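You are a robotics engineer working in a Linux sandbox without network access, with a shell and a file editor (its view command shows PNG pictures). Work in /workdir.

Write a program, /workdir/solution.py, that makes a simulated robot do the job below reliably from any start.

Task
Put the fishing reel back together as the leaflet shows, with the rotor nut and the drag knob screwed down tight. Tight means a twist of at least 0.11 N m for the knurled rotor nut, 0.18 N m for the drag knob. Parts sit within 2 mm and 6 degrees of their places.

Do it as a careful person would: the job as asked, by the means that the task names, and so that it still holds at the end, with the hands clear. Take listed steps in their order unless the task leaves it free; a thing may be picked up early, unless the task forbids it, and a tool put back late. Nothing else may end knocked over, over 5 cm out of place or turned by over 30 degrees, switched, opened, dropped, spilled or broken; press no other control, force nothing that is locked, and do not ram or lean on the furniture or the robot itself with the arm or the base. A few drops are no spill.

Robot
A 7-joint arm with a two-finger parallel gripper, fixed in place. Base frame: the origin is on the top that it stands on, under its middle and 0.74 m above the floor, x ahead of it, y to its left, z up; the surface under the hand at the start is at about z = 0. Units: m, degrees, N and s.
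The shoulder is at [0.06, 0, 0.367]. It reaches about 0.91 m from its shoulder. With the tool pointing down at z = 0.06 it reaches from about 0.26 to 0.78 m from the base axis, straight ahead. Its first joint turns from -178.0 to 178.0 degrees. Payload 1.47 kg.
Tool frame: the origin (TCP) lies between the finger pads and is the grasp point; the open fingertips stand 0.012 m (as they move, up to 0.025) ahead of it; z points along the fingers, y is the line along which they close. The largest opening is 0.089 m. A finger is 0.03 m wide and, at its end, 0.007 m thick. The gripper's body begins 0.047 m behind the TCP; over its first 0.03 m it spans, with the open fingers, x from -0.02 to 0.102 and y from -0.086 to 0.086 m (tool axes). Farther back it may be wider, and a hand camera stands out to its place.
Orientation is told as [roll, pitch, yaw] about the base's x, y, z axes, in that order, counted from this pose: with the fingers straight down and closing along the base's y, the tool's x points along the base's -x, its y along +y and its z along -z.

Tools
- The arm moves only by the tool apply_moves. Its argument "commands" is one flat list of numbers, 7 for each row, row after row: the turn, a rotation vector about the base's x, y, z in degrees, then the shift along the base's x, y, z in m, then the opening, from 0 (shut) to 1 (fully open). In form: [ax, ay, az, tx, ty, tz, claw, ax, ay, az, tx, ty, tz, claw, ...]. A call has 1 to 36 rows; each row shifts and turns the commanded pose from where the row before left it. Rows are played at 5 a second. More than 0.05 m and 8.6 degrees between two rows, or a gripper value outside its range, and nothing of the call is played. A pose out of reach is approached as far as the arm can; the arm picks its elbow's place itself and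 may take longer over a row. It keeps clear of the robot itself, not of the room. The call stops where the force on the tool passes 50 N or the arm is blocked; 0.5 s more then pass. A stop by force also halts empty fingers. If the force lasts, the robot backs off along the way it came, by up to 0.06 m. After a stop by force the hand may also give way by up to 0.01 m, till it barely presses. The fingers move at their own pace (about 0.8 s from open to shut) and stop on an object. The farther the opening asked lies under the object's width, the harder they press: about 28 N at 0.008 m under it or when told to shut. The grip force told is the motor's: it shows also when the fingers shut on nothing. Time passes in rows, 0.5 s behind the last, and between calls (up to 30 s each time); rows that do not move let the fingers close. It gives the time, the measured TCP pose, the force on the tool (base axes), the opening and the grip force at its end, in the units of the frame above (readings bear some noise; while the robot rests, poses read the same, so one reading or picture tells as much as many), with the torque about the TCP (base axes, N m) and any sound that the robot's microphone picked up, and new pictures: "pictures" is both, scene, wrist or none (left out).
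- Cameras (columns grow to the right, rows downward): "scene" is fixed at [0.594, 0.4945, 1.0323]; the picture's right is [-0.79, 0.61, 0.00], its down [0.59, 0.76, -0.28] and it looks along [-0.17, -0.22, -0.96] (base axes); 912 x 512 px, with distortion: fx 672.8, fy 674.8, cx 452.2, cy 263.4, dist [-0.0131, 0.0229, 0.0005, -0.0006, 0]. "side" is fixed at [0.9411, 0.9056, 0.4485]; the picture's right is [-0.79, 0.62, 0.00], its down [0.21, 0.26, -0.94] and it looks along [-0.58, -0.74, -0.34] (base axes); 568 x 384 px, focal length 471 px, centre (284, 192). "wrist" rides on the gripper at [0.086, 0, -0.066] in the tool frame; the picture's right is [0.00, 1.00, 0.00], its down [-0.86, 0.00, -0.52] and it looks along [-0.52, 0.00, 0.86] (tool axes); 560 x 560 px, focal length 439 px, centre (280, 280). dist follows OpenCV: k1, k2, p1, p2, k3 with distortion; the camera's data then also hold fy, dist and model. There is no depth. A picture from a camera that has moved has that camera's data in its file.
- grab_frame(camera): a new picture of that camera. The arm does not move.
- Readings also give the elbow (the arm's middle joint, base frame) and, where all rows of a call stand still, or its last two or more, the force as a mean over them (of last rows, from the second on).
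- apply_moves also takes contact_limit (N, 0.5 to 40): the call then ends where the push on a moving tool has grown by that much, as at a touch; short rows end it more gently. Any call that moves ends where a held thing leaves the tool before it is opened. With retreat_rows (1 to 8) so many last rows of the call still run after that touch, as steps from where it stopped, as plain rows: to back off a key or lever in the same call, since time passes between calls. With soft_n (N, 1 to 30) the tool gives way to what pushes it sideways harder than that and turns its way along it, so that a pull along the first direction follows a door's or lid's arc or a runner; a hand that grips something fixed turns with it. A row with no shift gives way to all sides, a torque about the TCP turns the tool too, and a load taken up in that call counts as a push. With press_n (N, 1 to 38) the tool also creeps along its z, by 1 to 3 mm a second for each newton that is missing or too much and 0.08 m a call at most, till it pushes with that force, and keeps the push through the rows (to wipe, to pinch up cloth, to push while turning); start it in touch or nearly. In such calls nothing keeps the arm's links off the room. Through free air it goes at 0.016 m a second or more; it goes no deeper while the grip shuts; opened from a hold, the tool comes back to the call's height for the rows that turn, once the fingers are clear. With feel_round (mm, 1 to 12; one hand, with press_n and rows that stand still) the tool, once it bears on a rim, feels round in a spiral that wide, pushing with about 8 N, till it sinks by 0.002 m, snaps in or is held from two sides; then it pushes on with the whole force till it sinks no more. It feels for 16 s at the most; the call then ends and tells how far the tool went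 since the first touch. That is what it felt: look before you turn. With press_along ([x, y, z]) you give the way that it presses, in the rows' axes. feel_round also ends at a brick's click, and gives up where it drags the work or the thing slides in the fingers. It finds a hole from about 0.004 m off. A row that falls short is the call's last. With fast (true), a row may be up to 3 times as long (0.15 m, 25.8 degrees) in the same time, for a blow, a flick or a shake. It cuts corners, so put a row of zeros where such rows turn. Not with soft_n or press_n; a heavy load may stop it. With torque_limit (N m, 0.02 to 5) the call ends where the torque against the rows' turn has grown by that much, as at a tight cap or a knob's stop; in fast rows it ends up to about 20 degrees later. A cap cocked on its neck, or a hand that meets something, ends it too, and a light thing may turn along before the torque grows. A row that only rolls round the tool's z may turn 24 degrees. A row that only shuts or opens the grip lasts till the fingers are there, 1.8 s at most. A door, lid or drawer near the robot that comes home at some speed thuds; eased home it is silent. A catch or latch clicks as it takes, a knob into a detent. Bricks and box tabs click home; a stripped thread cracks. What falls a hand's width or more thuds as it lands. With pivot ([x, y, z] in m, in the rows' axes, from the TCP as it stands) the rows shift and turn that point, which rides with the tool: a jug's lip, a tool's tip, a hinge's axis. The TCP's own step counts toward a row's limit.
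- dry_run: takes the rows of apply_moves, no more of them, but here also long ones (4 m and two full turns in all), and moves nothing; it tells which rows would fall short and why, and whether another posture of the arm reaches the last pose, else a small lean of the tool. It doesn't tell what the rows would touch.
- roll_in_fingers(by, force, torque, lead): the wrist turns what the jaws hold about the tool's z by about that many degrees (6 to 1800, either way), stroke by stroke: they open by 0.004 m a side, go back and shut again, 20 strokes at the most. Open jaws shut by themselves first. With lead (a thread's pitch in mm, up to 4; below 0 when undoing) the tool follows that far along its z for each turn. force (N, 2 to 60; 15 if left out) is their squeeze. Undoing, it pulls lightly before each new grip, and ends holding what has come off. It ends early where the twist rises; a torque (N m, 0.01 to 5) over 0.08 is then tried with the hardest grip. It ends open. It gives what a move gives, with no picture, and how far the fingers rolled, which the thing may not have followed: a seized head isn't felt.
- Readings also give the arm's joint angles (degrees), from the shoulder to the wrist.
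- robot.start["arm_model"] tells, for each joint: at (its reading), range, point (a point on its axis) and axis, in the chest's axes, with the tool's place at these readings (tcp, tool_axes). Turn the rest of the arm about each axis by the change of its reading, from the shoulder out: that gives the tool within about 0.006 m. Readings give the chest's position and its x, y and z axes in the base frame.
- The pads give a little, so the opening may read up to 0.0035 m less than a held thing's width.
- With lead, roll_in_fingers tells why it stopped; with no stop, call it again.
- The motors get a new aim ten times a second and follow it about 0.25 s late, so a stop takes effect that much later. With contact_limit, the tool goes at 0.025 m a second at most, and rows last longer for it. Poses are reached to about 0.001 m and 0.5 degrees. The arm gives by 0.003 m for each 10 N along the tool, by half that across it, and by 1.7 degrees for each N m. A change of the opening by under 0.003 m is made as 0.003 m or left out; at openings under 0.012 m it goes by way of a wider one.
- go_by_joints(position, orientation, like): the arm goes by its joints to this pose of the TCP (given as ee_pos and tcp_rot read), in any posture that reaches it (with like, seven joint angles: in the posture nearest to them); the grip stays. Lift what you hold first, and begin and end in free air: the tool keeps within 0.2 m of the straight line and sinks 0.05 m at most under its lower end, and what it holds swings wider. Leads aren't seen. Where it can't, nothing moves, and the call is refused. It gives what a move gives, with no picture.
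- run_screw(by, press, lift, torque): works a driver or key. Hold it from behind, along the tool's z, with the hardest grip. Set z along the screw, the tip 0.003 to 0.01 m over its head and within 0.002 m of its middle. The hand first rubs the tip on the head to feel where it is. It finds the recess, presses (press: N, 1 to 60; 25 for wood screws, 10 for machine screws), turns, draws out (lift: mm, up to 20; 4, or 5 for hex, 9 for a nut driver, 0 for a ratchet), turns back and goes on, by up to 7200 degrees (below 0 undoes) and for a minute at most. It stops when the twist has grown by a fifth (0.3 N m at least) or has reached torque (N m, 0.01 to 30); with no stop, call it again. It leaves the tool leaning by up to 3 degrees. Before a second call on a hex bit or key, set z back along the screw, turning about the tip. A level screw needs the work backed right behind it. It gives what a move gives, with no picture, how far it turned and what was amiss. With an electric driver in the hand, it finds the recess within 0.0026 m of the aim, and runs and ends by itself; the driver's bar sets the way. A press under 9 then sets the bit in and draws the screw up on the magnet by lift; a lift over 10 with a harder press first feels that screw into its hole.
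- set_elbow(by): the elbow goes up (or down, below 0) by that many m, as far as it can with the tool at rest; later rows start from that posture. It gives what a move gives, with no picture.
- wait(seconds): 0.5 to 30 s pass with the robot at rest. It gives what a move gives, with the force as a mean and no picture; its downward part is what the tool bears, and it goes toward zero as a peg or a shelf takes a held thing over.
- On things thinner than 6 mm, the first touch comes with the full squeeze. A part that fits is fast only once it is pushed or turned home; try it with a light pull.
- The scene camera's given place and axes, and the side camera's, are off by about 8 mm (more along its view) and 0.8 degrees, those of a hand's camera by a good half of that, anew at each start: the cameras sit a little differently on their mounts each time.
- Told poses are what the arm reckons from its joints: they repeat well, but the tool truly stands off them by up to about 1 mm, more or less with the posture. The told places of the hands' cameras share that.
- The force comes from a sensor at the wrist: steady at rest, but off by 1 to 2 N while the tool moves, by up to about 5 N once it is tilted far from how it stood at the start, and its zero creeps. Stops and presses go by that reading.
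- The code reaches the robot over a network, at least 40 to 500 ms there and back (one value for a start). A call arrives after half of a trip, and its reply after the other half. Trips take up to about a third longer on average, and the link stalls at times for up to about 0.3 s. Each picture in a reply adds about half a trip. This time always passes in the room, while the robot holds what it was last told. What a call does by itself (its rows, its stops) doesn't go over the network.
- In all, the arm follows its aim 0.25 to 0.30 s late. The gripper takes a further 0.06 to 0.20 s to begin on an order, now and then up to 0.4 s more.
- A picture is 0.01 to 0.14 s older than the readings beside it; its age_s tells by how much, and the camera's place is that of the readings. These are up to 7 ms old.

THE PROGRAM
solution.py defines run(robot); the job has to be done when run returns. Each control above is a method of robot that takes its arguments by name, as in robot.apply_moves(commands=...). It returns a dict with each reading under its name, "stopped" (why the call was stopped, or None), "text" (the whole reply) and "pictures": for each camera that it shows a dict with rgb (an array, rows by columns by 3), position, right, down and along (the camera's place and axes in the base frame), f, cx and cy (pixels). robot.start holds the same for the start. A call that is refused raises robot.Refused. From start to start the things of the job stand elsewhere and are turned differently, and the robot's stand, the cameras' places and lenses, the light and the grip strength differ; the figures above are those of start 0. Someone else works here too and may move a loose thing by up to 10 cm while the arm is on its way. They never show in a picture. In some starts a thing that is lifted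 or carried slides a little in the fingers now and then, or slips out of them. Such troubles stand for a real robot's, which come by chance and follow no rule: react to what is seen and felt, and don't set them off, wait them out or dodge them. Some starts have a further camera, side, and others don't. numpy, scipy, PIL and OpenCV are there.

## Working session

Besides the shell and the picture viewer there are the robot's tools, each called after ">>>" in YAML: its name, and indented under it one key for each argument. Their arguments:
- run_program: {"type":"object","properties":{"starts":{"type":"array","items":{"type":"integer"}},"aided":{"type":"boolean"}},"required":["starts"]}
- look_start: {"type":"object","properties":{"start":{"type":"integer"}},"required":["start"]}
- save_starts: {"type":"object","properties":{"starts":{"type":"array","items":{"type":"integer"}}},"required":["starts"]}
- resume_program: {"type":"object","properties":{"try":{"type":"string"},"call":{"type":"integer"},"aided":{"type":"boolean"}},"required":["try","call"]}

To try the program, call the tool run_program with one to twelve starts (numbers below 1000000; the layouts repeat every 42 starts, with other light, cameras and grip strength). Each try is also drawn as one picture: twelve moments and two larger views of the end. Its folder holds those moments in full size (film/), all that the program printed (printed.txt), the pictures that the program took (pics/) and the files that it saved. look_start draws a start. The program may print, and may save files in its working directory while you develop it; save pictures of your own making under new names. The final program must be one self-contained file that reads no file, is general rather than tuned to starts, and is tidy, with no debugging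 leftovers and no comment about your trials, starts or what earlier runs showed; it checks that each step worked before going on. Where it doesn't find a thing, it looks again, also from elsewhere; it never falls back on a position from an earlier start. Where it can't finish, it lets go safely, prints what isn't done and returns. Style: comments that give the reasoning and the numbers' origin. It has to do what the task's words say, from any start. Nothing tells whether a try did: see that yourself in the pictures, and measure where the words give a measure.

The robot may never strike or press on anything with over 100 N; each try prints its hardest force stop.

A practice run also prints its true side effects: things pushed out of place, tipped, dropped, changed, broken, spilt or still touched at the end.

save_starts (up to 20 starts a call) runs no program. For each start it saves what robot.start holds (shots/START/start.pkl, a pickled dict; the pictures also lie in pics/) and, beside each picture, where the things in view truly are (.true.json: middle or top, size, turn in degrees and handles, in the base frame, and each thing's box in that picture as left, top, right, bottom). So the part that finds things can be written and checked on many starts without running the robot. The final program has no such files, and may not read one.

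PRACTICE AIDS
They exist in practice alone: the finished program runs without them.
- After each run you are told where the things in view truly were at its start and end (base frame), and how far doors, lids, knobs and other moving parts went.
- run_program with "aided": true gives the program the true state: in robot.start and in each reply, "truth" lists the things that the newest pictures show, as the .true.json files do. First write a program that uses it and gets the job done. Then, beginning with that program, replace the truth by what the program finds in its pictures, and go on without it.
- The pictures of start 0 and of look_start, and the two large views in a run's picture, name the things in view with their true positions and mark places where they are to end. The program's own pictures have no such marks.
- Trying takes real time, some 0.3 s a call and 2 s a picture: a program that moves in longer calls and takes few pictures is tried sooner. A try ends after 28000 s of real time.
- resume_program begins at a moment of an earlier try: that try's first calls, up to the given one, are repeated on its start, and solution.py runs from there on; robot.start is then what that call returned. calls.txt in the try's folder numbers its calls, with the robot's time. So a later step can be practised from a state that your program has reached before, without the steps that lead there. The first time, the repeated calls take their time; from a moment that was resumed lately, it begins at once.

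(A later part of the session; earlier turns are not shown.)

```bash
cd /workdir && cat src/10_geom.py src/20_things.py
```

```text
import itertools

import cv2
import numpy as np
from scipy import ndimage
from scipy.spatial.transform import Rotation

MM = 1e-3
UP = np.array([0.0, 0.0, 1.0])
NOTHING = np.zeros((0, 3))


# ------------------------------------------------------------------ frames

def turn(rotvec):
    """Rotation matrix of a rotation vector in radians."""
    return cv2.Rodrigues(np.asarray(rotvec, float))[0]


def rotvec_of(R):
    return Rotation.from_matrix(R).as_rotvec()


def about_z(degrees):
    return turn(UP * np.radians(degrees))


def about_y(degrees):
    return turn([0.0, np.radians(degrees), 0.0])


def wrap(degrees):
    return (degrees + 180.0) % 360.0 - 180.0


def heading(v):
    return float(np.degrees(np.arctan2(v[1], v[0])))


def norm(v):
    return float(np.linalg.norm(v))


class Pose:
    """A frame: its origin p and its axes, the columns of R."""

    def __init__(self, p=(0.0, 0.0, 0.0), R=None):
        self.p = np.array(p, float)
        self.R = np.eye(3) if R is None else np.array(R, float)

    def __matmul__(self, other):
        return Pose(self.out(other.p), self.R @ other.R)

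    def inverse(self):
        return Pose(-self.R.T @ self.p, self.R.T)

    def out(self, local):
        return np.asarray(local) @ self.R.T + self.p

    def into(self, points):
        return (np.asarray(points) - self.p) @ self.R

    def shifted(self, by):
        return Pose(self.p + by, self.R)

    def raised(self, by):
        return self.shifted(UP * by)

    def at_height(self, z):
        return self.raised(z - self.p[2])

    @property
    def yaw(self):
        return heading(self.R[:, 0])

    @property
    def tilt(self):
        """Angle between the frame's z and the vertical, in degrees."""
        return float(np.degrees(np.arccos(np.clip(self.R[2, 2], -1.0, 1.0))))


def upright(p, yaw=0.0):
    return Pose(p, about_z(yaw))


# ------------------------------------------------------------------ solids
# Things are modelled as a few tubes and blocks, given in mm in the thing's
# own frame. One model serves three ends: which colour a ray meets, where the
# edges lie in a picture, and how far the hand stays away.

def slab(origin, way, low, high):
    """Stretch (t0, t1) of the rays origin + t * way between two parallel planes."""
    way = np.where(np.abs(way) < 1e-9, 1e-9, way)
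    a, b = (low - origin) / way, (high - origin) / way
    return np.minimum(a, b), np.maximum(a, b)


class Tube:
    """An upright cylinder, perhaps bored. sharp names its usable edges:
    t(op rim), b(ottom rim), h(ole's mouth), s(ides against the background)."""

    def __init__(self, diameter, z0, z1, colour, sharp='', bore=0.0, at=(0.0, 0.0)):
        self.r, self.bore = diameter * MM / 2, bore * MM / 2
        self.z0, self.z1 = z0 * MM, z1 * MM
        self.at = np.array(at, float) * MM
        self.colour, self.sharp = colour, sharp

    def within(self, eye, ways, radius):
        o, d = eye[:2] - self.at, ways[:, :2]
        a, b = (d * d).sum(1) + 1e-12, d @ o
        square = b * b - a * (o @ o - radius ** 2)
        root = np.sqrt(np.maximum(square, 0.0))
        return np.where(square > 0, (-b - root) / a, np.inf), np.where(square > 0, (-b + root) / a, -np.inf)

    def hit(self, eye, ways):
        """Where each ray first meets the solid (inf where it misses)."""
        t0, t1 = self.within(eye, ways, self.r)
        z0, z1 = slab(eye[2], ways[:, 2], self.z0, self.z1)
        t0, t1 = np.maximum(t0, z0), np.minimum(t1, z1)
        if self.bore:
            h0, h1 = self.within(eye, ways, self.bore)
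            t0 = np.where((t0 >= h0) & (t0 < h1), h1, t0)
        return np.where((t0 < t1) & (t0 > 0), t0, np.inf)

    def edges(self, eye):
        """Points on the usable edges and the edges' directions there."""
        points, ways = [NOTHING], [NOTHING]
        for key, radius, z in (('t', self.r, self.z1), ('b', self.r, self.z0), ('h', self.bore, self.z1)):
            if key in self.sharp:
                a = np.linspace(0, 2 * np.pi, int(np.clip(4 * radius / MM, 20, 64)), endpoint=False)
                points.append(np.c_[self.at + radius * np.c_[np.cos(a), np.sin(a)], np.full(len(a), z)])
                ways.append(np.c_[-np.sin(a), np.cos(a), 0 * a])
        if 's' in self.sharp:
            o = eye[:2] - self.at
            half = np.arccos(min(1.0, self.r / max(norm(o), 1e-9)))
            z = self.z0 + (self.z1 - self.z0) * np.linspace(0.15, 0.85, 10)
            for a in np.arctan2(o[1], o[0]) + np.array([-half, half]):
                points.append(np.c_[np.tile(self.at + self.r * np.array([np.cos(a), np.sin(a)]), (len(z), 1)), z])
                ways.append(np.tile(UP, (len(z), 1)))
        return np.vstack(points), np.vstack(ways)

    def distance(self, points):
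        out = np.linalg.norm(points[:, :2] - self.at, axis=1) - self.r
        over = np.maximum(self.z0 - points[:, 2], points[:, 2] - self.z1)
        return np.hypot(np.maximum(out, 0), np.maximum(over, 0)) + np.minimum(np.maximum(out, over), 0)


class Block:
    """A box along the axes of frame. sharp: t(op edges), b(ottom edges), s(ide edges)."""

    def __init__(self, x, y, z, colour, sharp='', frame=Pose()):
        self.low, self.high = np.sort(np.array([x, y, z], float).T * MM, axis=0)
        self.colour, self.sharp, self.frame = colour, sharp, frame

    def hit(self, eye, ways):
        t0, t1 = slab(self.frame.into(eye), ways @ self.frame.R, self.low, self.high)
        t0, t1 = t0.max(1), t1.min(1)
        return np.where((t0 < t1) & (t0 > 0), t0, np.inf)

    def edges(self, eye):
        (x0, y0, z0), (x1, y1, z1) = self.low, self.high
        ring = [(x0, y0), (x1, y0), (x1, y1), (x0, y1), (x0, y0)]
        lines = [((*a, z), (*b, z)) for key, z in (('t', z1), ('b', z0)) if key in self.sharp
                 for a, b in zip(ring, ring[1:])]
        lines += [((*a, z0), (*a, z1)) for a in ring[:4] if 's' in self.sharp]
        points, ways = [NOTHING], [NOTHING]
        for a, b in np.array(lines):
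            part = np.linspace(0.1, 0.9, int(np.clip(norm(b - a) / (4 * MM), 4, 24)))[:, None]
            points.append(a + part * (b - a))
            ways.append(np.tile((b - a) / norm(b - a), (len(part), 1)))
        return self.frame.out(np.vstack(points)), np.vstack(ways) @ self.frame.R.T

    def distance(self, points):
        points = self.frame.into(points)
        out = np.maximum(self.low - points, points - self.high)
        return np.linalg.norm(np.maximum(out, 0), axis=1) + np.minimum(out.max(1), 0)


class Rod:
    """A thin stick with round ends from a to b, or a ball. It has no usable edges."""

    def __init__(self, a, b, diameter, colour):
        self.a, self.span = np.array(a, float) * MM, np.subtract(b, a) * MM
        self.r, self.colour = diameter * MM / 2, colour

    def hit(self, eye, ways):
        to_a = self.a - eye
        start, span = to_a - ways * (ways @ to_a)[:, None], self.span - ways * (ways @ self.span)[:, None]
        part = np.clip(-(start * span).sum(1) / ((span * span).sum(1) + 1e-12), 0, 1)[:, None]
        depth = self.r ** 2 - ((start + part * span) ** 2).sum(1)
        t = ((to_a + part * self.span) * ways).sum(1) - np.sqrt(np.maximum(depth, 0))
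        return np.where((depth > 0) & (t > 0), t, np.inf)

    def edges(self, eye):
        return NOTHING, NOTHING

    def distance(self, points):
        part = np.clip((points - self.a) @ self.span / (self.span @ self.span + 1e-12), 0, 1)
        return np.linalg.norm(points - self.a - part[:, None] * self.span, axis=1) - self.r


class Model:
    """A thing's solids, the colour that gives it away, a ball round it (its middle's
    height and its radius, mm) and the turn after which it looks the same (0: round)."""

    def __init__(self, name, colour, middle, radius, period, solids):
        self.name, self.colour, self.period, self.solids = name, colour, period, solids
        self.middle, self.radius = np.array(middle, float) * MM, radius * MM


def first_hit(things, eye, ways):
    """How far each unit ray goes to the nearest of things, a list of (model, pose), and the colour there."""
    nearest, colour = np.full(len(ways), np.inf), np.full(len(ways), '', 'U5')
    for model, pose in things:
        to_middle = pose.out(model.middle) - eye
        if not (np.linalg.norm(np.cross(ways, to_middle), axis=1) < model.radius).any():
            continue
        local_eye, local_ways = pose.into(eye), ways @ pose.R
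        for solid in model.solids:
            t = solid.hit(local_eye, local_ways)
            colour[t < nearest] = solid.colour
            nearest = np.minimum(nearest, t)
    return nearest, colour


def gap(things, centres, radii):
    """Least distance between some balls and things."""
    least = np.inf
    for model, pose in things:
        local = pose.into(centres)
        near = np.linalg.norm(local - model.middle, axis=1) < model.radius + radii + 0.03
        if near.any():
            least = min(least, min((s.distance(local[near]) - radii[near]).min() for s in model.solids))
    return least


# ------------------------------------------------------------------ the things
# Sizes are measured from close pictures. A part's origin is the middle of its
# underside. The reel's is the foot of its shaft, with x pointing away from the
# rod stub; the rotor's x points to its bail, so that, as the leaflet's view
# from above shows, its place has the reel's own heading.

REEL = Model('reel', 'blue', (-35, -10, 60), 135, 360, [
    Block((-111.2, 40.7), (-54.7, 54.7), (0, 7.3), 'plate', 'tb'),
    Block((-26, 26), (-15, 15), (34, 86), 'blue'),                # gear case
    Block((-76, -24), (-4.5, 4.5), (60, 74), 'blue'),             # leg
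    Block((-76, -69), (-6.5, 6.5), (36, 98), 'blue'),             # foot
    Tube(41.9, 84, 91.7, 'blue', 't'),                            # neck, the rotor's seat
    Tube(10, 91.7, 116, 'gold', 's'),                             # threaded sleeve
    Tube(6, 116, 152.5, '', 's'),                                 # shaft
    Tube(3.4, 152.5, 154.2, '', 't'),                             # the flat of its chamfered tip
    Tube(25, 7.3, 30, 'wood', at=(-87.8, 0)),                     # rod stub
    Tube(25, 30, 126, 'black', at=(-87.8, 0)),
    Rod((0, -17, 58), (0, -33, 58), 12, 'black'),                 # crank
    Rod((0, -33, 58), (40, -46, 34), 6, ''),
    Rod((40, -64, 34), (40, -68, 34), 27, 'black')])

BAIL = [(38 * np.cos(a), 37 * np.sin(a), 37) for a in np.radians(np.linspace(-80, 70, 7))]
ROTOR = Model('rotor', 'blue', (0, 0, 21), 49, 360, [
    Tube(48, 0, 12, 'blue', 'tbh', bore=10.5),
    Block((-7.5, 7.5), (33.4, 40.3), (0, 42), 'blue', 'ts'),
    Block((-7.5, 7.5), (-40.3, -33.4), (0, 42), 'blue', 'ts'),
    Block((-7.5, 7.5), (22, 33.4), (0, 7), 'blue'),
    Block((-7.5, 7.5), (-33.4, -22), (0, 7), 'blue'),
    Rod((10, 37, 37), (12, 37, 37), 8.5, 'gold')]                 # line roller
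    + [Rod(a, b, 2.2, '') for a, b in zip(BAIL, BAIL[1:])])

NUT = Model('rotor nut', 'gold', (0, 0, 5.5), 12.5, 0, [Tube(20.7, 0, 11, 'gold', 'tbhs', bore=10.3)])
GEAR = Model('click gear', 'white', (0, 0, 4), 12.5, 0, [Tube(21.4, 0, 8, 'white', 'tbh', bore=6.4)])
SPOOL = Model('spool', 'gold', (0, 0, 22.5), 38, 0, [
    Tube(58, 0, 24, 'gold', 'bs'),
    Tube(52, 24, 42.5, '', bore=29.3),                            # the line, as green as the bench
    Tube(29.3, 24, 33.7, 'gold', 'h', bore=6.8),                  # floor of the recess
    Tube(30, 33.7, 42.5, 'gold', bore=29.2),
    Tube(57, 42.5, 45, 'gold', 'th', bore=29.3)])
FIBRE = Model('fibre washer', 'red', (0, 0, 1.5), 13, 0, [Tube(25, 0, 3, 'red', 'tbh', bore=7)])
STEEL = Model('steel washer', 'steel', (0, 0, 1.5), 13, 0, [Tube(25, 0, 3, 'steel', 'tbh', bore=7)])
KNOB = Model('drag knob', 'black', (0, 0, 11), 24, 180, [
    Tube(24, 0, 6.5, 'black'),
    Tube(42, 6.5, 10.5, 'black', 'tb'),
    Block((-18, 18), (-5, 5), (10.5, 22), 'black', 'ts')])

# The washers lie on the two ribs of a loose wooden rest.
REST = Model('washer rest', 'wood', (0, 0, 9), 52, 180, [
    Block((-45, 45), (-22, 22), (0, 10), 'wood', 'tbs'),
    Block((20, 32), (-20, 20), (10, 18), ''),
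    Block((-32, -20), (-20, 20), (10, 18), '')])
RIBS = [Pose((x * MM, 0, 18 * MM)) for x in (26, -26)]

# The leaflet leans back from its lower edge (the origin) and faces along x. It is
# 420 mm wide; the model adds what its place may be off by.
LEAFLET = Model('leaflet', 'white', (-95, 0, 132), 270, 360, [
    Block((-325, 0), (-218, 218), (-3, 0), 'white', frame=Pose((0, 0, 2 * MM), about_y(54)))])

# The bench, and the block that the arm stands on, with its foot and its pole.
BENCH = Model('bench', 'green', (0, 0, 0), 5000, 0, [Block((-3000, 3000), (-3000, 3000), (-100, 0), 'green')])
STAND = Model('stand', 'black', (0, 0, 100), 700, 0, [
    Block((-165, 140), (-140, 220), (66, 104), 'black'), Tube(240, 0, 66, ''), Tube(70, 104, 700, '', at=(-110, 170))])


class Handling:
    """How a thing is held and where it belongs (mm). It is width across where it is gripped, and
    that face ends at the height top; the fingertips go down to depth over its underside, from
    slack farther apart a side. yaws are the tool's against the thing (None: any), spots the places
    along its x to take it by. Its underside ends at seat; it meets the reel at landing, and slides
    there by itself once it is under engaged."""

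    def __init__(self, width, top, depth, slack, yaws=None, spots=(0,), seat=0.0, landing=None, engaged=0.0):
        self.width, self.top, self.depth, self.slack = width * MM, top * MM, depth * MM, slack * MM
        self.yaws, self.spots, self.seat, self.engaged = yaws, spots, seat * MM, engaged * MM
        self.landing = self.seat if landing is None else landing * MM


HANDLING = {
    ROTOR: Handling(81.5, 42, 22, 3.7, (0, 180), seat=92, engaged=100),
    NUT: Handling(20.5, 11, 2, 5, seat=104, landing=110, engaged=116),
    GEAR: Handling(20.6, 8, 1.5, 5, seat=117, engaged=140),
    SPOOL: Handling(58, 45, 19, 5, seat=102, engaged=122),
    FIBRE: Handling(25, 3, -0.5, 5, seat=136, engaged=151.5),
    STEEL: Handling(25, 3, -0.5, 5, seat=139, engaged=151.5),
    KNOB: Handling(10, 22, 12.5, 8, (0, 180), seat=142, landing=145, engaged=148),
    REST: Handling(44, 10, 2, 5, (0, 180), spots=(0, 15, -15, 30, -30))}

ORDER = [ROTOR, NUT, GEAR, SPOOL, FIBRE, STEEL, KNOB]       # steps 2 to 8 of the leaflet
TIGHT = {NUT: 0.11, KNOB: 0.18}                             # N m, as the task asks
TIP = 0.1545                                                # height of the shaft's end
PITCH = 1 * MM                                              # of both threads
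OPENING = 3.5 * MM                                          # how far each finger goes back to let go
```

```bash
cd /workdir && cat src/30_vision.py src/35_edges.py
```

```text
# ------------------------------------------------------------------ pictures

# Each colour as (middle, spread) of a pixel's lightness, redness and blueness: logarithms
# against the bench's own green, which takes out the light and the camera's colour cast.
COLOURS = {
    'green': ((-0.15, 0.00, 0.00), (0.45, 0.035, 0.05)),
    'white': ((0.35, 0.16, 0.11), (0.30, 0.04, 0.05)),
    'steel': ((-0.25, 0.20, 0.10), (0.28, 0.05, 0.06)),
    'plate': ((-0.62, 0.12, 0.18), (0.22, 0.04, 0.05)),
    'black': ((-1.30, 0.13, 0.14), (0.25, 0.05, 0.07)),
    'blue': ((-0.85, -0.07, 0.45), (0.45, 0.07, 0.13)),
    'gold': ((-0.60, 0.36, -0.66), (0.55, 0.10, 0.17)),
    'wood': ((-0.50, 0.43, -0.20), (0.35, 0.06, 0.07)),
    'red': ((-0.42, 0.85, 0.02), (0.35, 0.13, 0.08))}


class View:
    """A picture with its camera. mount corrects the camera's told place; screens
    are things known to stand in front of the lens, such as the fingers."""

    def __init__(self, picture, mount=Pose(), screens=()):
        self.f = np.array([picture['f'], picture.get('fy', picture['f'])], float)
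        self.c = np.array([picture['cx'], picture['cy']], float) - 0.5
        rgb = np.ascontiguousarray(picture['rgb'])
        if picture.get('dist') is not None:
            K = np.array([[self.f[0], 0, self.c[0]], [0, self.f[1], self.c[1]], [0, 0, 1]])
            rgb = cv2.undistort(rgb, K, np.array(picture['dist'], float))
        self.rgb = np.float32(rgb)
        self.size = np.array(rgb.shape[1::-1])
        axes = np.array([picture['right'], picture['down'], picture['along']]).T
        self.told = Pose(picture['position'], Rotation.from_matrix(axes).as_matrix())
        self.camera = self.told @ mount
        self.screens = list(screens)
        self.tones, self.tints = None, {}

    def project(self, points):
        local = self.camera.into(points)
        return local[..., :2] / np.maximum(local[..., 2:], 1e-3) * self.f + self.c

    def rays(self, pixels):
        ways = np.c_[(pixels - self.c) / self.f, np.ones(len(pixels))] @ self.camera.R.T
        return ways / np.linalg.norm(ways, axis=1)[:, None]

    def on_level(self, pixel, z):
        """Where a pixel's ray comes down to height z."""
        way = self.rays(pixel[None])[0]
        return self.camera.p + way * (z - self.camera.p[2]) / min(way[2], -1e-3)

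    def inside(self, pixels, border=0):
        return ((pixels >= border) & (pixels <= self.size - 1 - border)).all(-1)

    def tint(self, colour, pixels):
        """How well these pixels fit a colour, from 0 to 1."""
        if self.tones is None:
            logs = np.log(cv2.GaussianBlur(self.rgb, (0, 0), 0.7) + 10)
            r, g, b = logs[::4, ::4].reshape(-1, 3).T
            bench = (g - r > 0.08) & (g > b) & (g > 4)
            logs -= np.median([r[bench], g[bench], b[bench]], axis=1) if bench.sum() > 100 else (4.8, 5.0, 4.85)
            self.tones = np.dstack([logs.mean(2), logs[..., 0] - logs[..., 1], logs[..., 2] - logs[..., 1]])
        if colour not in self.tints:
            middle, spread = np.float32(COLOURS[colour])
            self.tints[colour] = 1 / (1 + (((self.tones - middle) / spread) ** 2).sum(2) ** 2 / 36)
        return read(self.tints[colour], pixels)


def read(image, pixels):
    return cv2.remap(image, np.float32(pixels), None, cv2.INTER_LINEAR)


def square_grid(reach, count):
    steps = np.linspace(-reach, reach, count)
    return np.stack(np.meshgrid(steps, steps), -1).reshape(-1, 2)


# ------------------------------------------------------------------ finding things by colour

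def match(view, model, pose, around, reach=0.0):
    """Slide a model up to reach from pose, keeping its height, to where the picture shows its
    colours best, and those of the things around it outside its outline. Gives (score, pose)."""
    eye, middle = view.camera.p, pose.out(model.middle)
    depth = view.camera.into(middle)[2]
    if depth < 0.03:
        return 0.0, pose
    centre, scale, count = view.project(middle), view.f[0] / depth, 36
    pixels = centre + square_grid(1.3 * (model.radius + 3 * MM) * scale, count)
    ways = view.rays(pixels)
    own, colour = first_hit([(model, pose)], eye, ways)
    other, other_colour = first_hit(around + [(BENCH, Pose())], eye, ways)
    outline = np.isfinite(own).reshape(count, count)
    rim = ndimage.binary_dilation(outline, iterations=4) & ~ndimage.binary_dilation(outline)
    free = np.isinf(first_hit(view.screens, eye, ways)[0]) & view.inside(pixels)
    body, rim = free & (own < other), free & rim.ravel()
    if body.sum() < 0.25 * outline.sum() or body.sum() < 8:
        return 0.0, pose
    shifts = square_grid(reach * scale, 11 if reach else 1)
    total, weights = np.zeros(len(shifts)), 0.0
    for part, colours in ((body, colour), (rim, other_colour)):
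        for name in set(colours[part]) - {''}:
            group = pixels[part & (colours == name)]
            total += len(group) ** 0.7 * np.log(view.tint(name, group + shifts[:, None]).mean(1) + 0.03)
            weights += len(group) ** 0.7
    best = np.argmax(total - 1e-3 * np.linalg.norm(shifts, axis=1))
    score = np.exp(total[best] / weights) * (body.sum() / outline.sum()) ** 0.25
    return float(score), pose.shifted(view.on_level(centre + shifts[best], middle[2]) - middle)


def best_match(view, model, pose, around, reach, swing=None):
    """match over all headings, or over those within swing degrees of the pose's; coarse, then fine."""
    swing = model.period / 2 if swing is None else swing
    for step, span in ((15, swing), (4, min(swing, 12)), (1.5, min(swing, 3))):
        middle = pose.out(model.middle)
        turned = [upright(middle, by) @ Pose(pose.p - middle, pose.R)
                  for by in step * np.arange(-(span // step), span // step + 1)]
        score, pose = max((match(view, model, p, around, reach) for p in turned), key=lambda m: m[0])
        reach /= 2.5
        if score < 0.2:
            break
    return score, pose


def search(view, model, centre, reach, around, z=0.0, most=5):
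    """Likely poses of a thing that stands at height z within reach of centre: (score, pose), best first.
    Patches of its own colour and about its size, on a map of that level, are tried."""
    size = min(model.radius, 0.04)
    count = 2 * int(reach / (size / 4)) + 1
    spots = np.c_[centre[:2] + square_grid(reach, count), np.full(count ** 2, z + model.middle[2])]
    pixels = view.project(spots).reshape(count, count, 2)
    own = view.tint(model.colour, pixels)
    patch = cv2.GaussianBlur(own, (0, 0), 2) - cv2.GaussianBlur(own, (0, 0), 6)
    if z == 0:
        patch *= np.minimum(1, 3 * cv2.GaussianBlur(view.tint('green', pixels), (0, 0), 6) + 0.1)
    peaks = np.flatnonzero((patch == ndimage.maximum_filter(patch, 7)) & (patch > 0.02))
    if len(peaks):
        far = np.linalg.norm(spots[peaks] - view.camera.p, axis=1)
        sights = (spots[peaks] - view.camera.p) / far[:, None]
        peaks = peaks[first_hit(around + view.screens, view.camera.p, sights)[0] > far - size / 2]
    peaks = peaks[np.argsort(-patch.ravel()[peaks])[:most]]
    found = [best_match(view, model, Pose(spots[i] - model.middle), around, 0.5 * model.radius) for i in peaks]
    return sorted(found, key=lambda m: -m[0])


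def find_leaflet(views, reel):
    """The leaflet stands behind the rod stub: try its lower and side edges on a grid of poses
    there, for white paper just inside them and none just outside."""
    frame = LEAFLET.solids[0].frame
    edges = [((0, y), (1, 0)) for y in np.linspace(-0.2, 0.2, 15)]
    edges += [((-x, 0.21 * side), (0, side)) for x in np.linspace(0.01, 0.3, 12) for side in (-1, 1)]
    at, outward = (np.c_[part, np.zeros(len(edges))] for part in zip(*edges))
    shifts = (square_grid(0.2, 67) - (0.3, 0))
    shifts = np.c_[shifts, np.zeros(len(shifts))][shifts[:, 0] > -0.32]
    best = (-1.0, None)
    for yaw in range(-27, 28, 2):
        turned = reel @ upright((0, 0, 0), yaw)
        inner, outer = ((turned @ frame).out(at + by * outward) + (shifts @ reel.R.T)[:, None] for by in (-0.007, 0.007))
        score = sum((view.tint('white', view.project(inner)) * view.inside(view.project(outer))
                     * (1 - view.tint('white', view.project(outer)))).mean(1) for view in views)
        if score.max() > best[0]:
            best = (score.max(), Pose(reel.out(shifts[score.argmax()]), turned.R))
    return best[1]


# ------------------------------------------------------------------ measuring things by their edges

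def outline(view, model, pose, around):
    """The model's edge points that the camera should see: places, pixels and the edges' normals there."""
    eye = view.camera.p
    points, ways = map(np.vstack, zip(*(solid.edges(pose.into(eye)) for solid in model.solids)))
    points, ways = pose.out(points), ways @ pose.R.T
    far = np.linalg.norm(points - eye, axis=1)
    sights = (points - eye) / far[:, None]
    pixels = view.project(points)
    seen = view.inside(pixels, 6) & (first_hit([(model, pose)] + around + view.screens, eye, sights)[0] > far - MM)
    points, pixels = points[seen], pixels[seen]
    along = view.project(points + 0.1 * MM * ways[seen]) - pixels
    return points, pixels, along[:, ::-1] * (1, -1) / (np.linalg.norm(along, axis=1)[:, None] + 1e-9)


def contrast(view, pixels, normals, offsets):
    """Change of colour over one pixel across the edges, at these offsets (half a pixel apart) from them.
    It is taken against the local brightness, so that dark things count too; grain alone gives about 1."""
    offsets = np.r_[offsets[0] - 0.5, offsets, offsets[-1] + 0.5]
    across = pixels[:, None] + offsets[:, None] * normals[:, None]
    along = (normals[:, ::-1] * (1, -1))[:, None]
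    profile = sum(cv2.remap(view.rgb, np.float32(across + k * along), None, cv2.INTER_CUBIC,
                            borderMode=cv2.BORDER_REPLICATE) for k in (-2, -1, 0, 1, 2)) / 5
    change = np.linalg.norm(profile[:, 2:] - profile[:, :-2], axis=2)
    return change / (1.5 + 0.02 * profile.mean((1, 2))[:, None])


def snap(view, model, pose, around, reach, turns=(0,)):
    """Shift a pose by up to reach pixels, and turn it, to where its whole outline lies on edges.
    Gives (score, pose)."""
    middle = pose.out(model.middle)
    shifts, offsets = square_grid(reach, 2 * reach + 1), np.arange(-1.5 * reach, 1.5 * reach + 0.1, 0.5)
    best = (0.0, pose)
    for by in turns:
        turned = upright(middle, by) @ Pose(pose.p - middle, pose.R)
        _, pixels, normals = outline(view, model, turned, around)
        if len(pixels) < 8:
            continue
        strength = np.tanh(ndimage.maximum_filter1d(contrast(view, pixels, normals, offsets), 3) / 6)
        column = np.rint(2 * (normals @ shifts.T - offsets[0])).astype(int)
        score = np.take_along_axis(strength, column, 1).mean(0) - 0.002 * np.linalg.norm(shifts, axis=1)
        if score.max() > best[0]:
            moved = view.on_level(view.project(middle) + shifts[score.argmax()], middle[2])
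            best = (score.max(), turned.shifted(moved - middle))
    return best


def edge_pairs(view, model, pose, around, reach):
    """Pair the model's edge points (own frame) with the picture's edges within reach pixels; with normals and weights."""
    points, pixels, normals = outline(view, model, pose, around)
    if not len(points):
        return points, pixels, normals, np.zeros(0)
    offsets = np.arange(-reach - 0.5, reach + 0.6, 0.5)
    strength = contrast(view, pixels, normals, offsets)
    before, here, after = strength[:, :-2], strength[:, 1:-1], strength[:, 2:]
    peaks = here * ((here >= before) & (here > after))
    pick = np.arange(len(points)), np.argmax(np.sqrt(peaks) * np.exp(-(offsets[1:-1] / reach) ** 2), axis=1)
    between = np.clip(0.5 * (before - after)[pick] / ((before - 2 * here + after)[pick] - 1e-6), -1, 1)
    found = pixels + (offsets[1:-1][pick[1]] + 0.5 * between)[:, None] * normals
    return pose.into(points), found, normals, np.clip((peaks[pick] - 1.2) / 3, 0, 1)


def fit(views, model, pose, around, play, axes=np.eye(3), starts=None, mount=None):
    """Least-squares fit of a pose to the edges in some views. play says how far it may be off along
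    and about axes (mm, degrees); starts are the poses that each view by itself suggests. With mount,
    the hand camera's seat is fitted as well. Gives the pose, the share of edges met, and the mount."""
    units = np.repeat([MM, np.radians(1)], 3)
    spread = np.r_[units * play, units * np.repeat([5, 0.6], 3) * (mount is not None)] + 1e-9
    so_far, starts, misses = np.zeros(12), starts or [pose] * len(views), np.zeros(0)
    for reach in (5, 3, 2, 1.5):
        pairs = [edge_pairs(view, model, start, around, reach) for view, start in zip(views, starts)]
        weights = np.concatenate([pair[3] for pair in pairs])
        if len(weights) < 8:
            return pose, 0.0, mount
        for tolerance in (4 * reach, reach / 2, reach / 4, reach / 4):
            middle, rows, misses = pose.out(model.middle), [], []
            for view, (own, found, normals, _) in zip(views, pairs):
                points = pose.out(own)
                local = view.camera.into(points)
                slope = normals * view.f / local[:, 2:]
                slope = np.c_[slope, -(slope * local[:, :2]).sum(1) / local[:, 2]]
                outer = slope @ view.camera.R.T
                rows.append(np.c_[outer @ axes, np.cross(points - middle, outer) @ axes, -slope, np.cross(slope, local)])
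                misses.append(((found - view.project(points)) * normals).sum(1))
            rows, misses = np.vstack(rows) * spread, np.concatenate(misses)
            trust = weights / (1 + (misses / tolerance) ** 2)
            step = np.linalg.solve(rows.T * trust @ rows + np.eye(12), rows.T @ (trust * misses) - so_far)
            so_far += step
            step = step * spread
            pose = Pose(middle + axes @ step[:3], turn(axes @ step[3:6])) @ Pose(pose.p - middle, pose.R)
            if mount is not None:
                mount = mount @ Pose(step[6:9], turn(step[9:]))
                for view in views:
                    view.camera = view.told @ mount
        starts = [pose] * len(views)
    return pose, float(np.mean((np.abs(misses) < 1) & (weights > 0.3))), mount
```

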